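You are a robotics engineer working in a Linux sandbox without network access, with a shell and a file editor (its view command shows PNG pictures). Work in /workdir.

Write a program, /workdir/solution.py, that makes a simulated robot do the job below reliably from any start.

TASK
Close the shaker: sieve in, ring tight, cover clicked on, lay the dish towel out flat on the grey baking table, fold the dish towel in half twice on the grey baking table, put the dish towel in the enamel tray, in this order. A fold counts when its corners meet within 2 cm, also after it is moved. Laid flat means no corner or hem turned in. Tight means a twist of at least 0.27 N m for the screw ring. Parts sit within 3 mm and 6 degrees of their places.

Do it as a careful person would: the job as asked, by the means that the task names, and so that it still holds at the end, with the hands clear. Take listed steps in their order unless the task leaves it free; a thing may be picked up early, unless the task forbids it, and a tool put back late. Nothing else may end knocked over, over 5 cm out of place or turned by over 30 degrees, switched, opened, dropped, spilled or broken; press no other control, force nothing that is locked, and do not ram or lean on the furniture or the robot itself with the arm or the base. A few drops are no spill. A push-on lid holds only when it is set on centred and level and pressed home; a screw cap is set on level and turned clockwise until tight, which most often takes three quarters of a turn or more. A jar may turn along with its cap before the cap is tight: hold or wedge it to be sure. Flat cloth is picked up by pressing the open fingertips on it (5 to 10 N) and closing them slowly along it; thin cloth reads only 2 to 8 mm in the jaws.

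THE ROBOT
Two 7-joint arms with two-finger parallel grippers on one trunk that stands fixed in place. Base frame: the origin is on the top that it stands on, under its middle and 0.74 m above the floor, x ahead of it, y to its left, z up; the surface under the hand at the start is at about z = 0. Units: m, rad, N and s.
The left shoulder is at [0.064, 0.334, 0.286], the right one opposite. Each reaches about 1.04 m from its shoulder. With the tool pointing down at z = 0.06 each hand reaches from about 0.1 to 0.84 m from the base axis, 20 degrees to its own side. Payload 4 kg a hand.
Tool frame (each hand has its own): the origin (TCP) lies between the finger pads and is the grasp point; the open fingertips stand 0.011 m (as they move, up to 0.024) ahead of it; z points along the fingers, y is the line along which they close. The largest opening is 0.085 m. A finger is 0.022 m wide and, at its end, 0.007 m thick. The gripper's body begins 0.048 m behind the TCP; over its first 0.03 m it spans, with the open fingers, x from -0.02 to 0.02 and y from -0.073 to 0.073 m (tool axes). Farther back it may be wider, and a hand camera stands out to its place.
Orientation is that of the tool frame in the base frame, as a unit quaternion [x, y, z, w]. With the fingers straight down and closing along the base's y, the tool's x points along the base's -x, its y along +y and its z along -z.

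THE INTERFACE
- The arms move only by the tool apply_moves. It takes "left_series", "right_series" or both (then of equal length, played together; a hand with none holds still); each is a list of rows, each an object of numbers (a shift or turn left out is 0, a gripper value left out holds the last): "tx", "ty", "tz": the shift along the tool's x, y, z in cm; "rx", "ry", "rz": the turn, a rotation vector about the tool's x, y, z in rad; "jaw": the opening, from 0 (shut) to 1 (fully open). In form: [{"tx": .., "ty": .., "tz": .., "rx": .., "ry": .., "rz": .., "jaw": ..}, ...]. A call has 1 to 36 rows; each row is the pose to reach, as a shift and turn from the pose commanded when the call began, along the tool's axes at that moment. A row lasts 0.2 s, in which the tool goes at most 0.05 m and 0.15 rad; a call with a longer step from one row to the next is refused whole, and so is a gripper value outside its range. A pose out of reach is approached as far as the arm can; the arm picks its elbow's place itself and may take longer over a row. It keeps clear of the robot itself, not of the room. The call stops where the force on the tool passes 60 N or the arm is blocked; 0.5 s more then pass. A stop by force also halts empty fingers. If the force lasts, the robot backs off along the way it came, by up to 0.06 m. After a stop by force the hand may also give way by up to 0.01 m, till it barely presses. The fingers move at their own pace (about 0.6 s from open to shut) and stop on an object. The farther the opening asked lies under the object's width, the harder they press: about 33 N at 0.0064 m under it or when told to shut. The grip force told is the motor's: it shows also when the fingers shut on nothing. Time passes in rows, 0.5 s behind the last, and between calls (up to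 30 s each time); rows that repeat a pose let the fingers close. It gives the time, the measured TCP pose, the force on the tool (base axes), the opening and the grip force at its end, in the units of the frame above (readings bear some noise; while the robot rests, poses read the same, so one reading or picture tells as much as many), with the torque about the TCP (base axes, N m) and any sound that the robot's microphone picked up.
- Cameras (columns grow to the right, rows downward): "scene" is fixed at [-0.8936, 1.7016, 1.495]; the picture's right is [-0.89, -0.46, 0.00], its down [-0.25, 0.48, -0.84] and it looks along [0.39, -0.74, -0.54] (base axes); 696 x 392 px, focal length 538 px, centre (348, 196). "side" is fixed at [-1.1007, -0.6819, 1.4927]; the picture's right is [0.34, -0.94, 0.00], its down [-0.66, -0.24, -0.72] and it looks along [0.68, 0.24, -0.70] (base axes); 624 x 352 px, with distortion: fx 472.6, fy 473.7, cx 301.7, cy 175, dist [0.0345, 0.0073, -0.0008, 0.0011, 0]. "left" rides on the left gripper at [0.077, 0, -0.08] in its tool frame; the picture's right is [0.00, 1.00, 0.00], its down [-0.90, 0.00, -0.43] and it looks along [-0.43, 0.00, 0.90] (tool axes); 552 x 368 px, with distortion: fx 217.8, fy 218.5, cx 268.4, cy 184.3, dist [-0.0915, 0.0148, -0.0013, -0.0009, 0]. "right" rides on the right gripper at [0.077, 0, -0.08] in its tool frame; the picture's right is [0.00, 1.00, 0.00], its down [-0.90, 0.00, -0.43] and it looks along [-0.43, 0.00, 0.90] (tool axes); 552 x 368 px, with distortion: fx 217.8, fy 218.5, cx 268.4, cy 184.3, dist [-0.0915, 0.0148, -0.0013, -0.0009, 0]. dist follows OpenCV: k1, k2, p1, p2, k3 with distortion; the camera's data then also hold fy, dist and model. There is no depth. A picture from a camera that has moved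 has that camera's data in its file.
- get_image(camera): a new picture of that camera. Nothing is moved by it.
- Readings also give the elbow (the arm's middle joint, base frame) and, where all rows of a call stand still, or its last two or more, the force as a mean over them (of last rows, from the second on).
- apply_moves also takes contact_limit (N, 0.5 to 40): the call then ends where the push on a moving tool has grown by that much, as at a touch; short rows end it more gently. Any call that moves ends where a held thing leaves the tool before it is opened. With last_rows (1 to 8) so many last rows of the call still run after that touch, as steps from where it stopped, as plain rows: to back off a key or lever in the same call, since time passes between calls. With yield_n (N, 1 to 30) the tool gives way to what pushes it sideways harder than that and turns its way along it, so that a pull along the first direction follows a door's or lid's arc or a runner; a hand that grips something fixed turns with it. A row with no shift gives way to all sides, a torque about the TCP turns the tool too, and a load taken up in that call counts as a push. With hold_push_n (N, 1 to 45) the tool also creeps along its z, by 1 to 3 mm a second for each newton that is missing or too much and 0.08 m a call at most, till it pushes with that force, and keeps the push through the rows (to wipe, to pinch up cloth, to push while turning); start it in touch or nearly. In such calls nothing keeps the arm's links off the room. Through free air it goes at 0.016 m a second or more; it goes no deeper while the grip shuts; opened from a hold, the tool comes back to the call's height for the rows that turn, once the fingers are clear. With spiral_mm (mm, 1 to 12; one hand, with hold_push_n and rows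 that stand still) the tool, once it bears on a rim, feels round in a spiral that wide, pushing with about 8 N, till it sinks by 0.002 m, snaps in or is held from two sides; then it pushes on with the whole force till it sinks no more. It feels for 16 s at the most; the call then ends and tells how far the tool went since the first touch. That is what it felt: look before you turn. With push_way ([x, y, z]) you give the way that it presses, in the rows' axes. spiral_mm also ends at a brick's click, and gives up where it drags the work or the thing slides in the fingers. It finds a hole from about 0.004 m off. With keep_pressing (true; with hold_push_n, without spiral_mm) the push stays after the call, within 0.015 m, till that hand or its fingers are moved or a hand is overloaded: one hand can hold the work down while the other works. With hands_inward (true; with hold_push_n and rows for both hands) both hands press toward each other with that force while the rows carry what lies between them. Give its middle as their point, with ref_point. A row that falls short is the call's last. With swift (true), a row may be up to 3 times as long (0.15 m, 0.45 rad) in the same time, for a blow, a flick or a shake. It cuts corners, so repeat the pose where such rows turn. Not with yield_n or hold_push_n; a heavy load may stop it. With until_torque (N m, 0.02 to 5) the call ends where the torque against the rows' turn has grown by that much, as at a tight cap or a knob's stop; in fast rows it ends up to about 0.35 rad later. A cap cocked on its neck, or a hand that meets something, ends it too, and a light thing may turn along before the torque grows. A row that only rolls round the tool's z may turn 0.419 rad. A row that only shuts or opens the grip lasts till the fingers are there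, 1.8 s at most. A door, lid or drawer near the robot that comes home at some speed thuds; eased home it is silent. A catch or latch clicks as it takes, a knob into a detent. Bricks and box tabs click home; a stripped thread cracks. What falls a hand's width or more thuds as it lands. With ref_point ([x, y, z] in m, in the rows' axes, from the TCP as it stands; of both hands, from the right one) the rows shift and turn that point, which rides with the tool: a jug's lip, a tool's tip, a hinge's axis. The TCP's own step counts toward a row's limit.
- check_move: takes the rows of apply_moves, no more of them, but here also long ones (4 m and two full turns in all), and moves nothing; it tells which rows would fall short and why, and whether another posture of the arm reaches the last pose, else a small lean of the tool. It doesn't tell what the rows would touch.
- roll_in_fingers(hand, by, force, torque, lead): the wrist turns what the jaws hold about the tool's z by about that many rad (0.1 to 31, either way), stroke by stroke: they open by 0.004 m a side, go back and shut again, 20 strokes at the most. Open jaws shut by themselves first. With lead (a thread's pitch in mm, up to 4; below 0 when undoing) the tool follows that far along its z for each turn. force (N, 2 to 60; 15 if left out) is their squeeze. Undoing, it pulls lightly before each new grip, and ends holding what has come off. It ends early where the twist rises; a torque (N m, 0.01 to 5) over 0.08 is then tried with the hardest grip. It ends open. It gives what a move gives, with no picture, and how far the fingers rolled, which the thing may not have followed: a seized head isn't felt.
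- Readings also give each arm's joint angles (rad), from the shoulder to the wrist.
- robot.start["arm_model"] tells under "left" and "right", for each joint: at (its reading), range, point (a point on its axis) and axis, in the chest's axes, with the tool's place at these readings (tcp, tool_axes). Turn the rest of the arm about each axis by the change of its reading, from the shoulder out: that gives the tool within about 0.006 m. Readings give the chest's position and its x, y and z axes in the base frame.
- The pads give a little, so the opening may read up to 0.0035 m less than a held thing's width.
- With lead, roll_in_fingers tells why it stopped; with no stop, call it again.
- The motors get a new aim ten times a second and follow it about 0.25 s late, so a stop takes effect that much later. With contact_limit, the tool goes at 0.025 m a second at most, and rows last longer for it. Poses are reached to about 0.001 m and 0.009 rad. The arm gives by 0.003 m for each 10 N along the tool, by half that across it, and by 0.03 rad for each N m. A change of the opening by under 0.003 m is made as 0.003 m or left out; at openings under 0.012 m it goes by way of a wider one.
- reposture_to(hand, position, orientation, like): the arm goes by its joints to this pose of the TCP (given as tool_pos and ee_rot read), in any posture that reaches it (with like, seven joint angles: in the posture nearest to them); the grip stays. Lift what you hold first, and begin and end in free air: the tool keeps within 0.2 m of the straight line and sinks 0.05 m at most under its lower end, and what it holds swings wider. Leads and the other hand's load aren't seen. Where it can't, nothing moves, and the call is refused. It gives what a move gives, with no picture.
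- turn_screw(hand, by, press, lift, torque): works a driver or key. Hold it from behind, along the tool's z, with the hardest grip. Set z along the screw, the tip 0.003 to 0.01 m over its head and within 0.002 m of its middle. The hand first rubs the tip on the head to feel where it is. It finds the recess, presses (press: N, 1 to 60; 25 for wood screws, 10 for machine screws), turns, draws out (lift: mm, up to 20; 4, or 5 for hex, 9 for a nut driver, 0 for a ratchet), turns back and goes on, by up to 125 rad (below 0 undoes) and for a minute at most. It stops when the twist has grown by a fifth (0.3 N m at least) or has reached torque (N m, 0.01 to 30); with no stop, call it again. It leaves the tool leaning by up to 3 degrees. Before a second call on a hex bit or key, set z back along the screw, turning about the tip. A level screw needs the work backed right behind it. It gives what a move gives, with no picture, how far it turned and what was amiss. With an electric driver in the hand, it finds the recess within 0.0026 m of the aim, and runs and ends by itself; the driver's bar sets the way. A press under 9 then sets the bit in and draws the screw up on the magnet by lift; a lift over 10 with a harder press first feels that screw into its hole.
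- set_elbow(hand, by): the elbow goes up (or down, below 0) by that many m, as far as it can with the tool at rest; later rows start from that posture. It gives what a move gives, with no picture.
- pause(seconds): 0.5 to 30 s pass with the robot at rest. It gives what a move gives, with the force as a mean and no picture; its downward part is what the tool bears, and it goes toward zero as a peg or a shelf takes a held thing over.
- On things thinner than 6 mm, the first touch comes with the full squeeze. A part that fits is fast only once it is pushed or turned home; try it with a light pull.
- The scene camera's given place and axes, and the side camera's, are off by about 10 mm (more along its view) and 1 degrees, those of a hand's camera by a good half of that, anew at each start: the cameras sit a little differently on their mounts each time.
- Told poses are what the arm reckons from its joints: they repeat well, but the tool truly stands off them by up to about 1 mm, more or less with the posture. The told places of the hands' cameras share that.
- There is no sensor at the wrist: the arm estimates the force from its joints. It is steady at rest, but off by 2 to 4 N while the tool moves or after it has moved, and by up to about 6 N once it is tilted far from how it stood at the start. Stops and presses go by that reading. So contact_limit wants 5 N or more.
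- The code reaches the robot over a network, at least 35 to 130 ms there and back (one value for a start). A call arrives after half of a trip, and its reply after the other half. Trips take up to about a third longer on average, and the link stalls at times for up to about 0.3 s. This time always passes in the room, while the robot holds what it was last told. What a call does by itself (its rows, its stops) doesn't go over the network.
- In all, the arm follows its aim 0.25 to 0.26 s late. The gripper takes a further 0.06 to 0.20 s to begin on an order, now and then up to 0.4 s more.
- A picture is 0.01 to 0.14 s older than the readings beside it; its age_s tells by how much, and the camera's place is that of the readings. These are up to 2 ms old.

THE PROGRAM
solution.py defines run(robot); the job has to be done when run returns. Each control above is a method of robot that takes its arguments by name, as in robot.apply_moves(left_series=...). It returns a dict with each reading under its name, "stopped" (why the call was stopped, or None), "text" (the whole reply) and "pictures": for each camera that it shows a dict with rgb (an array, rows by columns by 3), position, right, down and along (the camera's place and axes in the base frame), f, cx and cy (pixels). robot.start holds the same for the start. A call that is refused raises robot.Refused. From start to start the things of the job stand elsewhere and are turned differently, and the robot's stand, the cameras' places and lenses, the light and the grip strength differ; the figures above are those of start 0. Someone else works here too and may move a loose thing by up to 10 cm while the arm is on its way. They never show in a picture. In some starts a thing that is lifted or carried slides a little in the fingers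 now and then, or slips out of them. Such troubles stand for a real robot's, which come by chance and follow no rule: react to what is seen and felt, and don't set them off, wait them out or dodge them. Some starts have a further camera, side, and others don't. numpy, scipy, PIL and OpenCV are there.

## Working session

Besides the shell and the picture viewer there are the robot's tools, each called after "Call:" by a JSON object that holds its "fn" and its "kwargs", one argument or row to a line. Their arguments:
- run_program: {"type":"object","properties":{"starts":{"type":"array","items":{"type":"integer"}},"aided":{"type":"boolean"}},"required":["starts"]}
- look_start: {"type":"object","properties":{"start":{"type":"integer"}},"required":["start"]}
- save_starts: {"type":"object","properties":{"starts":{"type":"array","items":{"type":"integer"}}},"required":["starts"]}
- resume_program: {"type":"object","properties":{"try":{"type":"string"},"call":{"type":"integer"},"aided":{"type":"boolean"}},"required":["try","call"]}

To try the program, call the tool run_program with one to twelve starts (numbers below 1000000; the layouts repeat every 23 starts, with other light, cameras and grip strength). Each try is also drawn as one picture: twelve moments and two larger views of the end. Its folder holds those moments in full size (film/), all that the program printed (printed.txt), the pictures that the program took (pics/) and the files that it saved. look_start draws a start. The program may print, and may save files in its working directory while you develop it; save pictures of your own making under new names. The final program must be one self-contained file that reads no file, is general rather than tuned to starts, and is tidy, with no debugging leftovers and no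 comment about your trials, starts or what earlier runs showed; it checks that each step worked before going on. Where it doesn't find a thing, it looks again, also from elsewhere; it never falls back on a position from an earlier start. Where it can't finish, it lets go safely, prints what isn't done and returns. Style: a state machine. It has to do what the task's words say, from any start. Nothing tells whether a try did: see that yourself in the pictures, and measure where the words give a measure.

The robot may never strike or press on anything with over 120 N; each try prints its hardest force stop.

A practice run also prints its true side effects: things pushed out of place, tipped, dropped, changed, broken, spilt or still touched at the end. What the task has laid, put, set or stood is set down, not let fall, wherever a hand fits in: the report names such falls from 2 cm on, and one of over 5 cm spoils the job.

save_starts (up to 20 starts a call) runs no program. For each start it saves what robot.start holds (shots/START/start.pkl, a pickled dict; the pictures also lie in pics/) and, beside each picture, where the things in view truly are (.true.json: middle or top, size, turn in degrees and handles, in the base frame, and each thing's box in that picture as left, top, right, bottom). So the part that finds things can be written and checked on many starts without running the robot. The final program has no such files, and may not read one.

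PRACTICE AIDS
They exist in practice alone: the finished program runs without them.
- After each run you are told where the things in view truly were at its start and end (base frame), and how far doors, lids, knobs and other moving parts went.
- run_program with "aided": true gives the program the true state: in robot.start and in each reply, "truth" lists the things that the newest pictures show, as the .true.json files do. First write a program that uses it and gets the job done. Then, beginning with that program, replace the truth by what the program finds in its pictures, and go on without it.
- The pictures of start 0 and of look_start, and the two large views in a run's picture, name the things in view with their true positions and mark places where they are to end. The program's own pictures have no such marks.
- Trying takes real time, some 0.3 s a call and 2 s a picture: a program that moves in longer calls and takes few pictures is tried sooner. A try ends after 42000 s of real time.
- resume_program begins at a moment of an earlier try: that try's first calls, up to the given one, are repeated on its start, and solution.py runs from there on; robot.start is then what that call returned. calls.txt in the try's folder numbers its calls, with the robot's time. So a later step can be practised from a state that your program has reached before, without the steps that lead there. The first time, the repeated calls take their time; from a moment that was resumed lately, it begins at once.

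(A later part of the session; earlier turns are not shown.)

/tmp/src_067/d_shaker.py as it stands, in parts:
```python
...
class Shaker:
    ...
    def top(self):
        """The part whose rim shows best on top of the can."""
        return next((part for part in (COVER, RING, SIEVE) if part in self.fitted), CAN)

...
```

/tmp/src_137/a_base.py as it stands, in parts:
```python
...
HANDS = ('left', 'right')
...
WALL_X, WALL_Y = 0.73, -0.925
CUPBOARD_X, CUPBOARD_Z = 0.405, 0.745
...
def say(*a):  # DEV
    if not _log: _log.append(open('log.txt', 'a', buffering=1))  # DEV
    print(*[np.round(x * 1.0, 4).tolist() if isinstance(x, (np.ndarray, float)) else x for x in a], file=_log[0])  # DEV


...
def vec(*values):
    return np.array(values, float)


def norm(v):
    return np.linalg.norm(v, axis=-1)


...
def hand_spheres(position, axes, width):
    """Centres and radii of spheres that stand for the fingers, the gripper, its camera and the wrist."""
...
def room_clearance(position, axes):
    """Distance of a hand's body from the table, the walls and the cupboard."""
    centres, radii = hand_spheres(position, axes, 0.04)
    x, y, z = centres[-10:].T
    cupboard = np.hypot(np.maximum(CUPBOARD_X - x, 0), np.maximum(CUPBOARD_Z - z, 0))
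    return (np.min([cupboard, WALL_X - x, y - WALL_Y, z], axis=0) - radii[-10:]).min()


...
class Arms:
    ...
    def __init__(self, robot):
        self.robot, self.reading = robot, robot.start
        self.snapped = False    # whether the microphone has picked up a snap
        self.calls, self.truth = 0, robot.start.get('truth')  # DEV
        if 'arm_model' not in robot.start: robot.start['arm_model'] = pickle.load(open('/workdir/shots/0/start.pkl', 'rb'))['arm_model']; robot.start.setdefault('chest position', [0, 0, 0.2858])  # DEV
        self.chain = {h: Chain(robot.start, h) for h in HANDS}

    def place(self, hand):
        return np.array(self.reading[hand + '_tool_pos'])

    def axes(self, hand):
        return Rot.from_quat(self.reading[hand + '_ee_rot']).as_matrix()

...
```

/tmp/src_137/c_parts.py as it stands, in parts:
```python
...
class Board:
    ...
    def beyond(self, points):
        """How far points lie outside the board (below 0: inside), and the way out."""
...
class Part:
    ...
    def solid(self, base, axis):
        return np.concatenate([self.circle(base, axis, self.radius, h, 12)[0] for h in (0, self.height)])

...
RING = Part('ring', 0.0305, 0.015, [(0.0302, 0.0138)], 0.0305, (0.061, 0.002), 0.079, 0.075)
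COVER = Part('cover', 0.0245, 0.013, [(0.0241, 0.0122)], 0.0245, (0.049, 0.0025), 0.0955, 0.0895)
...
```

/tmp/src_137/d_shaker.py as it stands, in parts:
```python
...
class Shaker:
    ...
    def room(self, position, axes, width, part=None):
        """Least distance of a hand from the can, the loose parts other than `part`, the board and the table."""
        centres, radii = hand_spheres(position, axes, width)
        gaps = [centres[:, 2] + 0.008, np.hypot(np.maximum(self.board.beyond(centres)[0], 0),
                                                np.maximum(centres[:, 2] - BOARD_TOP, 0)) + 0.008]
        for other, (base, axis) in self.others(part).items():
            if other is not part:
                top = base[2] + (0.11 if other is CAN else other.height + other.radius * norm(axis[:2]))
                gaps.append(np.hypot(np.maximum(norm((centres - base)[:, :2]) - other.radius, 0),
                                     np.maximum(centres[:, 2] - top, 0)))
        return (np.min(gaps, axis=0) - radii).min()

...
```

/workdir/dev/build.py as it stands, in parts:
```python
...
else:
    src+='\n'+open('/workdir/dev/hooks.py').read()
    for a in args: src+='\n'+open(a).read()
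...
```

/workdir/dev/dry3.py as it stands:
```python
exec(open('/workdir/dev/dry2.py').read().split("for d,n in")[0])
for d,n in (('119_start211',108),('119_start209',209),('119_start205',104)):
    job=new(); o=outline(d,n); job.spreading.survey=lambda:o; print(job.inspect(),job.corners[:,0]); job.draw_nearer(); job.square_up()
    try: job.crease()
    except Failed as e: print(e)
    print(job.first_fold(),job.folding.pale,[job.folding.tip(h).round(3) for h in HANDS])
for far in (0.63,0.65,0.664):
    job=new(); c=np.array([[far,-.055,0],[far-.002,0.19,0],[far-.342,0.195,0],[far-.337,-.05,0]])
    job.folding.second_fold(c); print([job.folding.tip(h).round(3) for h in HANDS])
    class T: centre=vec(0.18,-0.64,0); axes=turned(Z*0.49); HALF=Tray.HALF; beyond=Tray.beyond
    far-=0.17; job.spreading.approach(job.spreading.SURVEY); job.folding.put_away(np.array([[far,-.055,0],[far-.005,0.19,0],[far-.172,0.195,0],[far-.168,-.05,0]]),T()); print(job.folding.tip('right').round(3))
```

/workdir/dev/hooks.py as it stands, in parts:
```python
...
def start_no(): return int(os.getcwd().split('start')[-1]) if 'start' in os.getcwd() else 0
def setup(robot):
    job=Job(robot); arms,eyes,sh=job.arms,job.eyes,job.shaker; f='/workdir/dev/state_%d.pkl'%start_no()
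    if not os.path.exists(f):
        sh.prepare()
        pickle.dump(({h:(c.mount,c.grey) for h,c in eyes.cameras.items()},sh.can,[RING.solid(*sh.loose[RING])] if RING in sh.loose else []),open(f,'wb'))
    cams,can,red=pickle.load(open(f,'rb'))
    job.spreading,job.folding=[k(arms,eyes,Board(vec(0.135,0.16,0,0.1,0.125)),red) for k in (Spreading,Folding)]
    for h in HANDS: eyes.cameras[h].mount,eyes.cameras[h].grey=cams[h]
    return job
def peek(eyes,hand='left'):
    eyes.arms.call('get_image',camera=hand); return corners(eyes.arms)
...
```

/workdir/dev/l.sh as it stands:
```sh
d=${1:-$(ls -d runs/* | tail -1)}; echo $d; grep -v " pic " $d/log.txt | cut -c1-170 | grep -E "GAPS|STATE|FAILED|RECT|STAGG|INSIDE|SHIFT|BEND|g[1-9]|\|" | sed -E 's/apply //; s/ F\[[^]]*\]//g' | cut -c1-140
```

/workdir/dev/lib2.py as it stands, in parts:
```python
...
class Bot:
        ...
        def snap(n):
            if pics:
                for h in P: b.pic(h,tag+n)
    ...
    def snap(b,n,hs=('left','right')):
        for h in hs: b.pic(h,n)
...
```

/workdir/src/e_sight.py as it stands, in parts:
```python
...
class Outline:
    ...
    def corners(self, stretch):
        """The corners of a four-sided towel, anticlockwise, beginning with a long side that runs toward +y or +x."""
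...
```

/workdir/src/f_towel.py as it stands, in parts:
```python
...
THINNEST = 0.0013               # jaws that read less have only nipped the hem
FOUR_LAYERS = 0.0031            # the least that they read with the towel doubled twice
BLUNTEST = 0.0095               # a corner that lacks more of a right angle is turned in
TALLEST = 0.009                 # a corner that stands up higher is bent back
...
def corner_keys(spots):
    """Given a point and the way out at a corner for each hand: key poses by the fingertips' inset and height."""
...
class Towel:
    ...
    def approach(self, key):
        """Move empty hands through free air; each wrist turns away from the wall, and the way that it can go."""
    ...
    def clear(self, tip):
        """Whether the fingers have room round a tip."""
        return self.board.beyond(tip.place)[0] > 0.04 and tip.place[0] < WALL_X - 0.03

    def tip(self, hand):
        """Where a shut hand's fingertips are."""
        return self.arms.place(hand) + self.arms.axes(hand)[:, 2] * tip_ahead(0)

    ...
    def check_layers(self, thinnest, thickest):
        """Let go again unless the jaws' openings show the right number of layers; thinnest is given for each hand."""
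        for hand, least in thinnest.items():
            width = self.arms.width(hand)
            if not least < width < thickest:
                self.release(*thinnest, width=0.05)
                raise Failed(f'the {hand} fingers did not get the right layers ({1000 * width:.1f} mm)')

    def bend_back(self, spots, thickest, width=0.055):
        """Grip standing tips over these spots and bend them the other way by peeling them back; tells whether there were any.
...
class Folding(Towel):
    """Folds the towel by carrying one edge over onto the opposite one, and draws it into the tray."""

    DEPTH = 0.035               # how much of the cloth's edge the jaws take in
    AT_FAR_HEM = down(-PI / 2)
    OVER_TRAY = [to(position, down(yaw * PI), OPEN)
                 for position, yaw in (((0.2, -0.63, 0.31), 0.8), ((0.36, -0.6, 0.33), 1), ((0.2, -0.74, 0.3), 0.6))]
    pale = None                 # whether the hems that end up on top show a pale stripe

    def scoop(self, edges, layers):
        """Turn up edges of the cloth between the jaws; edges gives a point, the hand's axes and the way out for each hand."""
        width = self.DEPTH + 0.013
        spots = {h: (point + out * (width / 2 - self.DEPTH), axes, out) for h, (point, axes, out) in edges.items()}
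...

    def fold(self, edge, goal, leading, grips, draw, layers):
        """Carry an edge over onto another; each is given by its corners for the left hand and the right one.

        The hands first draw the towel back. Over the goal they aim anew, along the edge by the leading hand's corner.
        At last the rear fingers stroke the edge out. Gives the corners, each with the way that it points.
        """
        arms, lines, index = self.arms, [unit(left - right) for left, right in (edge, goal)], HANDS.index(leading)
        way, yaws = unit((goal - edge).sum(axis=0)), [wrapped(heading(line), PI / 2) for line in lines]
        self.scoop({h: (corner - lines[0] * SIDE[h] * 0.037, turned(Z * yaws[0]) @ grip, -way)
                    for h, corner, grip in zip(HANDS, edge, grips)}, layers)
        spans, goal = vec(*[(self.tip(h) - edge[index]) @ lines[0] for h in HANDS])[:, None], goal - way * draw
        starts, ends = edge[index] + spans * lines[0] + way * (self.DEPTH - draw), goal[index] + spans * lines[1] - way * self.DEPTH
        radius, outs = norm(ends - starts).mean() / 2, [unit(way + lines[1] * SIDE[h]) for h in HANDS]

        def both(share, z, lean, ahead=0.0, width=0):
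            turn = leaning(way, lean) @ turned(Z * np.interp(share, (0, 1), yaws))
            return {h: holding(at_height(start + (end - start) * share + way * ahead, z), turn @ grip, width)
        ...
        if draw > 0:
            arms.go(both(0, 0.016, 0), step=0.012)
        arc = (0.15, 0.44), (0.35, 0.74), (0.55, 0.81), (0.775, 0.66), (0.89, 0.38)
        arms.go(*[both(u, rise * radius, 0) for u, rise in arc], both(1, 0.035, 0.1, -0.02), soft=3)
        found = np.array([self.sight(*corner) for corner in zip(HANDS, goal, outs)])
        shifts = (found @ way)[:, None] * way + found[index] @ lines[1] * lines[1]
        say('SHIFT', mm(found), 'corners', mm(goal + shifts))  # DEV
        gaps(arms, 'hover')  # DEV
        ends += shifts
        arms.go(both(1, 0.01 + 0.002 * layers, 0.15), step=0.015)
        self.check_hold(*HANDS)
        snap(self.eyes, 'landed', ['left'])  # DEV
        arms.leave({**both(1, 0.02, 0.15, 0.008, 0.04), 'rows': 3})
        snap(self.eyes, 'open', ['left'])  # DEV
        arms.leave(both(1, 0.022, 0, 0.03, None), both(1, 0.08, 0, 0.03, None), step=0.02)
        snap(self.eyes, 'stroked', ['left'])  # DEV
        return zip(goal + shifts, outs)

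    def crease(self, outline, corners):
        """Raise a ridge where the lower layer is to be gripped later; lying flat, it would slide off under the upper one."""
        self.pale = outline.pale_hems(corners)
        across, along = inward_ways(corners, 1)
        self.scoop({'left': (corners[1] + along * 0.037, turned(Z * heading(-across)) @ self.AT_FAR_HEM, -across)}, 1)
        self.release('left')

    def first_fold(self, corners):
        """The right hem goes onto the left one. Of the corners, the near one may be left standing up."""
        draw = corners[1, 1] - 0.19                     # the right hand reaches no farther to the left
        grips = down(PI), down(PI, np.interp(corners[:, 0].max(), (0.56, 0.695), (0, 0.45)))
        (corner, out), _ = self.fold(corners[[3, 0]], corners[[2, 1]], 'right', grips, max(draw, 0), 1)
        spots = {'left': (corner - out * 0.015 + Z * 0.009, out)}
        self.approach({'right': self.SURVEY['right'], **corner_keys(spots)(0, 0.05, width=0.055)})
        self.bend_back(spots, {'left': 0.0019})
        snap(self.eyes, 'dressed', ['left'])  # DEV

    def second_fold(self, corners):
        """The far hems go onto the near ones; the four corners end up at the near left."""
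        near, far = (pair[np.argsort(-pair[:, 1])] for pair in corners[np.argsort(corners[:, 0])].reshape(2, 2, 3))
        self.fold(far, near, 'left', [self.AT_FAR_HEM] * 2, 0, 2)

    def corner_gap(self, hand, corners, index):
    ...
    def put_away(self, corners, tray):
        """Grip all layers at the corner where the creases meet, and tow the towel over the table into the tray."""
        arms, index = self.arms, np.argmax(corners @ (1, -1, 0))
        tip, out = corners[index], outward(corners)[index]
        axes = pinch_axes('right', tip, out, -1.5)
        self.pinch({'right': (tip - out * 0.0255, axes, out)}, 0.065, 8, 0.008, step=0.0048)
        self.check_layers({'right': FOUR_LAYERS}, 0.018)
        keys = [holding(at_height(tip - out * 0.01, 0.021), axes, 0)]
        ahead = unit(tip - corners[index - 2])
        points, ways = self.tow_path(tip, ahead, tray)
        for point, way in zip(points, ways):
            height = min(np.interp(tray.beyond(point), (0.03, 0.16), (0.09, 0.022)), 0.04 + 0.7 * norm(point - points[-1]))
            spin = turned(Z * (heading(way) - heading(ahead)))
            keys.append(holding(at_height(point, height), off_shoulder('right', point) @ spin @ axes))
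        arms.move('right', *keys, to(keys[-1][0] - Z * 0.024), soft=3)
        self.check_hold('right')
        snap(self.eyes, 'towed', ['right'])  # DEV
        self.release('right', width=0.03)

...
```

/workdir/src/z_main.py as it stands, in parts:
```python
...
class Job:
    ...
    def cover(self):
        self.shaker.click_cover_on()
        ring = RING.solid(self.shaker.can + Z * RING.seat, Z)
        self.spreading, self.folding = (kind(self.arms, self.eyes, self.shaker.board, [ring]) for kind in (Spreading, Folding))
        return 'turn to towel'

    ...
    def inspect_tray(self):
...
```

```bash
cd /workdir; sh dev/l.sh
```

```text
runs/139_start211
STATE inspect call 0 t 179.4
GAPS survey (334 -257 3) (324 230 1) (663 245 1) (678 -247 4) 01:487 32:492 03:344 12:339 02:600 13:594 1.0
RECT [[677, -252], [666, 242], [324, 231], [343, -259]] sides [493, 343, 490, 334] bulge 5 skew 2 blunt [5, 2, 6, 2]
STATE inspect corners call 3 t 180.2
STATE draw nearer call 3 t 180.2
4 t=183.2(2) l [0.36, 0.1975, 0.074] w0.0000 g28 r [0.3773, -0.2236, 0.073] w0.0000 g28
5 t=184.3(4) l [0.3603, 0.1968, 0.0271] w0.0000 g29 r [0.3774, -0.2218, 0.0271] w0.0000 g28
6 t=187.1(17) l [0.3322, 0.1978, 0.025] w0.0000 g29 r [0.351, -0.224, 0.0253] w0.0000 g28
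7 t=188.2(5) l [0.3294, 0.1984, 0.0699] w0.0000 g28 r [0.3475, -0.2251, 0.0693] w0.0000 g29
STATE inspect call 7 t 188.2
GAPS survey (306 -259 1) (295 230 1) (635 246 1) (651 -245 4) 01:489 32:491 03:345 12:340 02:602 13:593 1.0
RECT [[649, -251], [638, 242], [295, 232], [315, -260]] sides [493, 344, 492, 335] bulge 5 skew 1 blunt [6, 2, 6, 2]
STATE inspect corners call 10 t 190.6
RECT [[652, -248], [639, 244], [295, 233], [314, -259]] sides [492, 344, 492, 338] bulge 4 skew 0 blunt [3, 4, 7, 2]
STATE crease call 10 t 190.6
14 t=196.9(10) l [0.6078, 0.2059, 0.0254] w0.0023 g16
GAPS shut (306 -258 1) (299 230 1) (612 243 3) (651 -245 4) 01:488 32:489 03:345 12:313 02:587 13:591 0.98
16 t=197.9(5) l [0.6014, 0.2051, 0.0369] w0.0023 g16
GAPS lifted (306 -258 2) (299 230 1) (604 243 15) (651 -244 4) 01:488 32:489 03:345 12:305 02:583 13:590 0.98
STATE inspect call 19 t 200.5
GAPS survey (306 -258 1) (299 230 1) (637 245 1) (651 -244 4) 01:488 32:489 03:345 12:338 02:602 13:590 1.0
RECT [[650, -250], [640, 242], [299, 232], [317, -260]] sides [492, 342, 491, 333] bulge 6 skew -1 blunt [5, 3, 6, 3]
STATE inspect corners call 23 t 203.3
STATE first fold call 23 t 203.3
27 t=212.6(14) l [0.3461, -0.2235, 0.0254] w0.0023 g10 r [0.6185, -0.2125, 0.0277] w0.0029 g11
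GAPS shut (317 -238 1) (301 225 1) (641 239 1) (648 -221 3) 01:463 32:460 03:331 12:340 02:576 13:565 0.94
30 t=214.4(10) l [0.3456, -0.2179, 0.0362] w0.0023 g11 r [0.6153, -0.2077, 0.033] w0.0029 g10
GAPS lifted (314 -230 13) (301 225 1) (641 239 1) (645 -217 9) 01:455 32:456 03:331 12:340 02:571 13:560 0.93
33 t=216.7(13) l [0.3475, -0.2735, 0.0406] w0.0023 g10 r [0.6169, -0.264, 0.0389] w0.0029 g9
34 t=220.8(28) l [0.3345, 0.1277, 0.0588] w0.0023 g10 r [0.6062, 0.1368, 0.0569] w0.0029 g10
SHIFT [[-8, 9, 0], [0, 11, 0]] corners [[297, 188, 0], [640, 201, 0]]
GAPS hover (306 110 37) (297 183 1) (637 200 1) (636 125 34) 01:81 32:81 03:330 12:340 02:344 13:345 0.51
37 t=222.7(12) l [0.3347, 0.1569, 0.0359] w0.0023 g10 r [0.6055, 0.1673, 0.0345] w0.0029 g10
GAPS landed (310 137 16) (297 183 1) (635 210 1) (635 156 11) 01:50 32:54 03:325 12:339 02:333 13:339 0.51
GAPS open (302 173 25) (296 183 1) (635 210 1) (638 196 14) 01:26 32:19 03:336 12:340 02:335 13:342 0.51
GAPS stroked (302 173 25) (296 183 1) (635 210 1) (639 198 11) 01:26 32:16 03:338 12:340 02:335 13:343 0.51
46 t=234.6(10) l [0.3082, 0.1783, 0.036] w0.0017 g36
BEND {'left': 0.0017}
47 t=238.8(26) l [0.3111, 0.1754, 0.0476] w0.0017 g35
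GAPS dressed (295 188 12) (294 188 1) (634 210 1) (629 203 10) 01:11 32:12 03:334 12:340 02:339 13:335 0.5
STATE inspect half call 50 t 241.3
GAPS survey (295 188 12) (294 188 1) (634 210 1) (629 203 10) 01:11 32:12 03:334 12:340 02:339 13:335 0.5
RECT [[307, -53], [648, -36], [634, 209], [294, 190]] sides [341, 245, 340, 243] bulge 7 skew -1 blunt [4, 3, 2, 6]
STATE second fold call 53 t 243.6
58 t=255.8(19) l [0.6065, 0.1674, 0.0261] w0.0043 g36 r [0.6196, 0.0029, 0.0264] w0.0029 g12
GAPS shut (302 190 12) (300 190 1) (605 196 9) (613 191 13) 01:11 32:10 03:311 12:305 02:303 13:313 0.46
61 t=256.9(6) l [0.5992, 0.1681, 0.0356] w0.0041 g35 r [0.6111, 0.0016, 0.0333] w0.0029 g12
GAPS lifted (298 190 13) (297 190 1) (598 197 20) (607 192 25) 01:12 32:11 03:309 12:301 02:300 13:310 0.46
64 t=260.4(19) l [0.3464, 0.155, 0.0593] w0.0041 g35 r [0.3556, -0.0127, 0.0594] w0.0029 g12
SHIFT [[2, 2, 0], [3, 1, 0]] corners [[294, 191, 0], [307, -50, 0]]
GAPS hover (298 190 12) (297 190 1) (348 183 43) (357 179 49) 01:11 32:11 03:70 12:66 02:59 13:77 0.25
67 t=261.8(7) l [0.3284, 0.1554, 0.0396] w0.0041 g36 r [0.3371, -0.0124, 0.0378] w0.0029 g11
GAPS landed (298 191 9) (297 190 1) (331 184 22) (339 179 30) 01:8 32:12 03:47 12:40 02:36 13:52 0.24
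GAPS open (297 190 7) (297 189 1) (313 180 28) (309 184 34) 01:6 32:8 03:30 12:32 02:28 13:35 0.25
GAPS stroked (297 190 3) (297 190 1) (295 179 19) (276 181 12) 01:2 32:20 03:24 12:21 02:19 13:25 0.26
STATE find tray call 72 t 266.4
STATE inspect quarter call 74 t 271.1
GAPS survey (297 190 3) (297 190 1) (295 179 19) (276 181 12) 01:2 32:20 03:24 12:21 02:19 13:25 0.26
RECT [[467, -53], [460, 200], [274, 187], [301, -55]] sides [253, 186, 244, 167] bulge 7 skew 7 blunt [5, 1, 9, 13]
STAGGER left 16 [[292, 176], [278, 181], [277, 180]] [274, 187, 0] [[0.998, 0.068, 0.0], [0.109, -0.994, 0.0]]
STATE put away call 80 t 280.9
83 t=290.4(19) r [0.4536, -0.0369, 0.0259] w0.0032 g35
GAPS shut (303 173 3) (303 173 1) (302 162 19) (282 163 12) 01:2 32:21 03:24 12:21 02:19 13:25 0.25
85 t=297.7(44) r [0.0336, -0.5932, 0.0419] w0.0032 g35
GAPS towed (282 -514 7) (284 -515 5) (271 -506 17) (277 -489 11) 01:3 32:19 03:25 12:19 02:16 13:27 0.26
STATE inspect tray call 88 t 300.3
GAPS survey (282 -514 7) (284 -515 5) (272 -506 17) (277 -489 11) 01:3 32:18 03:25 12:19 02:16 13:27 0.27
INSIDE -0.0137
RECT [[14, -622], [248, -673], [286, -492], [39, -463]] sides [239, 185, 249, 162] bulge 7 skew 5 blunt [4, 3, 11, 2]
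STAGGER right 30 [[272, -508], [283, -520], [276, -490]] [286, -492, 0] [[-0.208, -0.978, 0.0], [-0.993, 0.117, 0.0]]
```

```bash
cd /workdir; python3 - <<'E'
p='src/f_towel.py'; s=open(p).read()
s=s.replace("FOUR_LAYERS = 0.0031            # the least that they read with the towel doubled twice\n","")
s=s.replace("self.check_layers({'right': FOUR_LAYERS}, 0.018)","self.check_layers({'right': THINNEST}, 0.018)")
s=s.replace("""    AT_FAR_HEM =""","""    INSET = 0.037               # how far from a corner they take it
    AT_FAR_HEM =""")
s=s.replace("SIDE[h] * 0.037,","SIDE[h] * self.INSET,").replace("along * 0.037,","along * self.INSET,")
s=s.replace("def fold(self, edge, goal, leading, grips, draw, layers):","def fold(self, edge, goal, leading, grips, draw, layers, allowance):")
s=s.replace("        ends += shifts\n","        ends += shifts + allowance\n")
s=s.replace("""        (corner, out), _ = self.fold(corners[[3, 0]], corners[[2, 1]], 'right', grips, max(draw, 0), 1)
        spots = {'left': (corner - out * 0.015 + Z * 0.009, out)}
        self.approach({'right': self.SURVEY['right'], **corner_keys(spots)(0, 0.05, width=0.055)})
        self.bend_back(spots, {'left': 0.0019})
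        snap(self.eyes, 'dressed', ['left'])  # DEV
""","""        self.dress(*self.fold(corners[[3, 0]], corners[[2, 1]], 'right', grips, max(draw, 0), 1, Y * 0.004), 0.009)
""")
s=s.replace("""        self.fold(far, near, 'left', [self.AT_FAR_HEM] * 2, 0, 2)
""","""        self.dress(*self.fold(far, near, 'left', [self.AT_FAR_HEM] * 2, 0, 2, vec(0.004, 0.005, 0)), 0.012)
""")
s=s.replace("        return zip(goal + shifts, outs)\n",'''        return goal[0] + shifts[0], outs[0]

    def dress(self, corner, out, height):
        """Feel for a corner that stands up higher than this, and bend it back."""
        spots = {'left': (corner - out * 0.015 + Z * height, out)}
        self.approach({'right': self.SURVEY['right'], **corner_keys(spots)(0, 0.05, width=0.055)})
        self.bend_back(spots, {'left': 0.0019})
        snap(self.eyes, 'dressed', ['left'])  # DEV
''')
s=s.replace("Gives the corners, each with the way that it points.","Gives the left hand's corner and the way that it points.")
open(p,'w').write(s)
E
cat > dev/t.py <<'E'
def run(robot):
    job=setup(robot); job.until=600
    n=start_no()
    Folding.DEPTH=(0.035,0.028)[n%2]; Folding.INSET=(0.037,0.025)[n//2%2]
    say('VARIANT',Folding.DEPTH,Folding.INSET)
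    gap=job.folding.corner_gap
    job.folding.corner_gap=lambda *a: min(gap(*a),0.01)
    def again():
        job.inspect_tray(); say('STATE done'); return 'take out'
    job.states['inspect tray']=job.states['inspect tray']._replace(action=again)
    job.run('turn to towel')
E
python3 dev/build.py dev/t.py; cd /tmp/dry; python3 /workdir/dev/dry3.py; cd /workdir; python3 dev/lint.py; cp -r src /tmp/src_140
```

```text
inspect corners [0.6768962  0.6664163  0.32355753 0.34226391]
inspect half [False False] [array([0.349, 0.232, 0.072]), array([ 0.49 , -0.18 ,  0.256])]
inspect corners [0.68563334 0.68025444 0.34400001 0.34480649]
the left hand would come too near the furniture
inspect half [False False] [array([0.363, 0.24 , 0.072]), array([ 0.49 , -0.18 ,  0.256])]
inspect corners [0.67497085 0.66112373 0.31897461 0.33714478]
inspect half [False False] [array([0.354, 0.23 , 0.072]), array([ 0.49 , -0.18 ,  0.256])]
[array([0.336, 0.228, 0.075]), array([ 0.49 , -0.18 ,  0.256])]
[ 0.128 -0.731  0.076]
[array([0.335, 0.237, 0.075]), array([ 0.49 , -0.18 ,  0.256])]
[ 0.128 -0.731  0.076]
[array([0.334, 0.239, 0.075]), array([ 0.49 , -0.18 ,  0.256])]
[ 0.128 -0.731  0.076]
CALL 2155 cv2.line(im, (int(q[1]), int(q[0])), (int(r[1]), int(r[0])), (255, 255, 255) if tip.angle < 1.9 else (0, 0, 0)
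unused: ['lowest', 'peek', 'restore']
```

```bash
cd /workdir; grep -n "^CAN\|^RING\|^COVER\|^SIEVE\|class Board" -A3 src/c_parts.py | head -70; grep -n "room_clearance" src/*.py; grep -n "def solid" -A8 src/c_parts.py; grep -n "self.can\b" src/d_shaker.py | head -20
```

```text
7:class Board:
8-    """The wooden board under the shaker. Its outline also serves to calibrate the hand cameras."""
9-
10-    def __init__(self, values):
--
166:CAN = Part('can', 0.028, 0.085, [(0.0263, 0.085)], 0.028)
167:SIEVE = Part('sieve', 0.026, 0.019, [(0.02, 0.018), (0.026, 0.0073)], 0.023, (0.040, 0.0102), 0.079, 0.079)
168:RING = Part('ring', 0.0305, 0.015, [(0.0302, 0.0138)], 0.0305, (0.061, 0.002), 0.079, 0.075)
169:COVER = Part('cover', 0.0245, 0.013, [(0.0241, 0.0122)], 0.0245, (0.049, 0.0025), 0.0955, 0.0895)
170-PARTS = (SIEVE, RING, COVER)
171-
172-
src/a_base.py:101:def room_clearance(position, axes):
src/a_base.py:220:            least = min(0.008, room_clearance(self.place(h), self.axes(h)) - 0.002)
src/a_base.py:221:            if min(room_clearance(p, r) for p, r, _ in rows) < least:
src/a_base.py:260:        if min(room_clearance(p, r) for p, r, _ in poses) < 0.008:
108:    def solid(self, base, axis):
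109-        return np.concatenate([self.circle(base, axis, self.radius, h, 12)[0] for h in (0, self.height)])
110-
111-    def outline(self, base, axis, view, count=48):
112-        """The part's rim; of two rims, what lies outside the other as the view sees it."""
113-        circles = [self.circle(base, axis, radius, height, count) for radius, height in self.rims]
114-        shows = [np.ones(points.shape[:-1], bool) for points, _ in circles]
115-        for own, other in ((0, 1), (1, 0)) if len(circles) == 2 else ():
116-            points, (radius, height) = circles[own][0], self.rims[other]
27:        self.board, self.can = None, None
76:        self.can, self.loose = None, {}
83:        self.can = CAN.resting(self.board, pose[0])[0]
94:        return {CAN: (self.can, Z), **{p: pose for p, pose in self.loose.items() if p is not part}}
99:            if self.can is None or not (part is CAN or part in self.loose):
101:        if self.can is None:
117:        pose = self.sight(top, self.can + Z * height, Z, view, solids)
118:        self.can = pose and at_height(pose[0], self.can[2])
135:        return self.eyes.look_from('right', self.can + Z * 0.165 - unit(axes[:, 0] * [1, 1, 0]) * 0.04, axes)
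226:        pose = self.sight(part, base, axis, self.eyes.look('right'), [CAN.solid(self.can, Z)], 0.006)
300:            stand = self.can + Z * 0.115 - unit(axes[:, 0] * [1, 1, 0]) * 0.062 - axes @ self.carried[1][0]
306:            goal = self.can + Z * part.lands - held()
313:            short = (arms.place('right') + held() - self.can)[2] - part.lands
326:        base, _, share = part.fit(self.can + Z * part.lands, Z, [self.look_down_on_can()], (), (4, 2, 1.5), (0.005, 0.003))
327:        say('sits', part.name, base - self.can - Z * part.lands, share, 'true', thing(self.arms, part), thing(self.arms, 'shaker can'))  # DEV
328:        if share < 0.7 or norm((base - self.can)[:2]) > 0.005:
330:        self.stack[part] = np.clip(base[2] - self.can[2], part.seat, part.lands)
336:        arms.travel('left', self.can + vec(0.17, 0.03, 0.14), down(0.05 * PI, 1.1), OPEN)
339:            goal = at_height(self.can + out * 0.004, 0.046)
374:        goal = self.can + Z * (RING.seat + 0.006 + tip_ahead(RING.grip[0]))
```

```bash
cd /workdir; python3 - <<'E'
p='src/a_base.py'; s=open(p).read()
s=s.replace('''def room_clearance(position, axes):
    """Distance of a hand's body from the table, the walls and the cupboard."""
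    centres, radii = hand_spheres(position, axes, 0.04)
    x, y, z = centres[-10:].T
    cupboard = np.hypot(np.maximum(CUPBOARD_X - x, 0), np.maximum(CUPBOARD_Z - z, 0))
    return (np.min([cupboard, WALL_X - x, y - WALL_Y, z], axis=0) - radii[-10:]).min()
''','''def room_clearance(position, axes, posts):
    """Distance of a hand's body from the table, the walls, the cupboard and posts (each a top's middle and a radius)."""
    centres, radii = hand_spheres(position, axes, 0.04)
    x, y, z = centres[-10:].T
    gaps = [np.hypot(np.maximum(CUPBOARD_X - x, 0), np.maximum(CUPBOARD_Z - z, 0)), WALL_X - x, y - WALL_Y, z]
    gaps += [np.hypot(np.maximum(np.hypot(x - top[0], y - top[1]) - radius, 0), np.maximum(z - top[2], 0)) for top, radius in posts]
    return (np.min(gaps, axis=0) - radii[-10:]).min()
''')
s=s.replace("room_clearance(self.place(h), self.axes(h))","room_clearance(self.place(h), self.axes(h), self.posts)").replace("room_clearance(p, r)","room_clearance(p, r, self.posts)")
s=s.replace("""        self.snapped = False    # whether""","""        self.posts = []         # what stands in the way and is no longer to be touched
        self.snapped = False    # whether""")
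s=s.replace("would come too near the furniture","would come too near something")
s=s.replace("    gaps = [np","    rooms = [np").replace("    gaps += [np","    rooms += [np").replace("np.min(gaps, axis=0)","np.min(rooms, axis=0)")
open(p,'w').write(s)
p='src/z_main.py'; s=open(p).read()
s=s.replace("""        ring = RING.solid(self.shaker.can + Z * RING.seat, Z)
""","""        self.arms.posts.append((self.shaker.can + Z * (COVER.seat + COVER.height), RING.radius))
        ring = RING.solid(self.shaker.can + Z * RING.seat, Z)
""")
open(p,'w').write(s)
p='src/f_towel.py'; s=open(p).read()
s=s.replace("""        return self.board.beyond(tip.place)[0] > 0.04 and tip.place[0] < WALL_X - 0.03
""","""        return (self.board.beyond(tip.place)[0] > 0.04 and tip.place[0] < WALL_X - 0.03
                and all(norm((tip.place - top)[:2]) > radius + 0.075 for top, radius in self.arms.posts))
""")
s=s.replace("draw = corners[1, 1] - 0.19 ","draw = corners[1, 1] - 0.205")
s=s.replace("(0.56, 0.695), (0, 0.45))","(0.53, 0.665), (0, 0.45))")
open(p,'w').write(s)
p='dev/hooks.py'; s=open(p).read()
s=s.replace("    for h in HANDS: eyes.cameras[h].mount,eyes.cameras[h].grey=cams[h]\n","    for h in HANDS: eyes.cameras[h].mount,eyes.cameras[h].grey=cams[h]\n    arms.posts.append((vec(0.195,0.125,0.114),0.0305))\n")
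s=s.replace("for k in (Spreading,Folding)]\n    return job\ndef nearest","for k in (Spreading,Folding)]\n    arms.posts.append((vec(0.195,0.125,0.114),0.0305))\n    return job\ndef nearest")
open(p,'w').write(s)
E
grep -n "def __init__" -A6 src/c_parts.py | sed -n 10,30p; grep -n "after the cover\|def click_cover_on" -A32 src/d_shaker.py | tail -40; python3 dev/build.py dev/t.py; cd /tmp/dry; python3 /workdir/dev/dry3.py
```

```text
80-        self.name, self.radius, self.height, self.rims = name, radius, height, rims
81-        self.foot, self.grip, self.lands, self.seat = foot, grip, lands, seat
82-
83-    def resting(self, board, points):
84-        """The poses in which the part lies at these places: on the board, on the table or across the edge."""
85-        beyond, way = board.beyond(points)
392:    def click_cover_on(self):
393-        arms = self.arms
394-        self.mount(COVER)
395-        self.hold_can()
396-        axes = down(1.1 * PI)
397-        home = self.can + Z * (COVER.seat + COVER.height + tip_ahead(0.016))
398-        arms.move('right', to(home + Z * 0.04, axes, 0.016), to(home + Z * 0.014))
399-        arms.feel('right', -Z * 0.018)
400-        self.press_home()
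401-        if (arms.place('right') - home)[2] < 0.003:
402-            self.stack[COVER] = COVER.seat
403-        arms.leave({'right': to(at_height(home, self.CARRY))})
404-        self.eyes.look('left')  # DEV
405-        say('pressed', arms.snapped, 'true', thing(arms, COVER), thing(arms, 'shaker can'))  # DEV
406-        self.release_can()
407-        if not arms.snapped:
408-            raise Failed('the cover did not click on')
409-
410-    def press_home(self):
411-        """Press harder and harder, up to 55 N, and ease off again, till the cover snaps.
412-
413-        It takes only when it is centred, so the hand gives way to the sideways force that builds up.
414-        """
415-        arms = self.arms
416-        for push in (20, 36, 36, 45, 45, 50, 55, 30, 15, 8):
417-            if arms.snapped:
418-                return
419-            tx, ty, _ = (arms.axes('right').T @ arms.force('right') * 0.04).clip(-0.4, 0.4).tolist()
420-            if push <= 45:
421-                arms.call('apply_moves', right_series=[{'tx': tx, 'ty': ty}] * 6, hold_push_n=push)
422-            else:
423-                further = float(np.clip(0.03 * (push - arms.force('right')[2]), 0, 0.2))
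424-                arms.call('apply_moves', right_series=[{'tx': tx, 'ty': ty, 'tz': further}] * 3)
inspect corners [0.6768962  0.6664163  0.32355753 0.34226391]
inspect half [False False] [array([0.351, 0.239, 0.072]), array([ 0.49 , -0.18 ,  0.256])]
inspect corners [0.68563334 0.68025444 0.34400001 0.34480649]
the left hand would come too near something
inspect half [False False] [array([0.363, 0.239, 0.072]), array([ 0.49 , -0.18 ,  0.256])]
inspect corners [0.67497085 0.66112373 0.31897461 0.33714478]
inspect half [False False] [array([0.355, 0.239, 0.072]), array([ 0.49 , -0.18 ,  0.256])]
[array([0.336, 0.228, 0.075]), array([ 0.49 , -0.18 ,  0.256])]
[ 0.128 -0.731  0.076]
[array([0.335, 0.237, 0.075]), array([ 0.49 , -0.18 ,  0.256])]
[ 0.128 -0.731  0.076]
[array([0.334, 0.239, 0.075]), array([ 0.49 , -0.18 ,  0.256])]
[ 0.128 -0.731  0.076]
```

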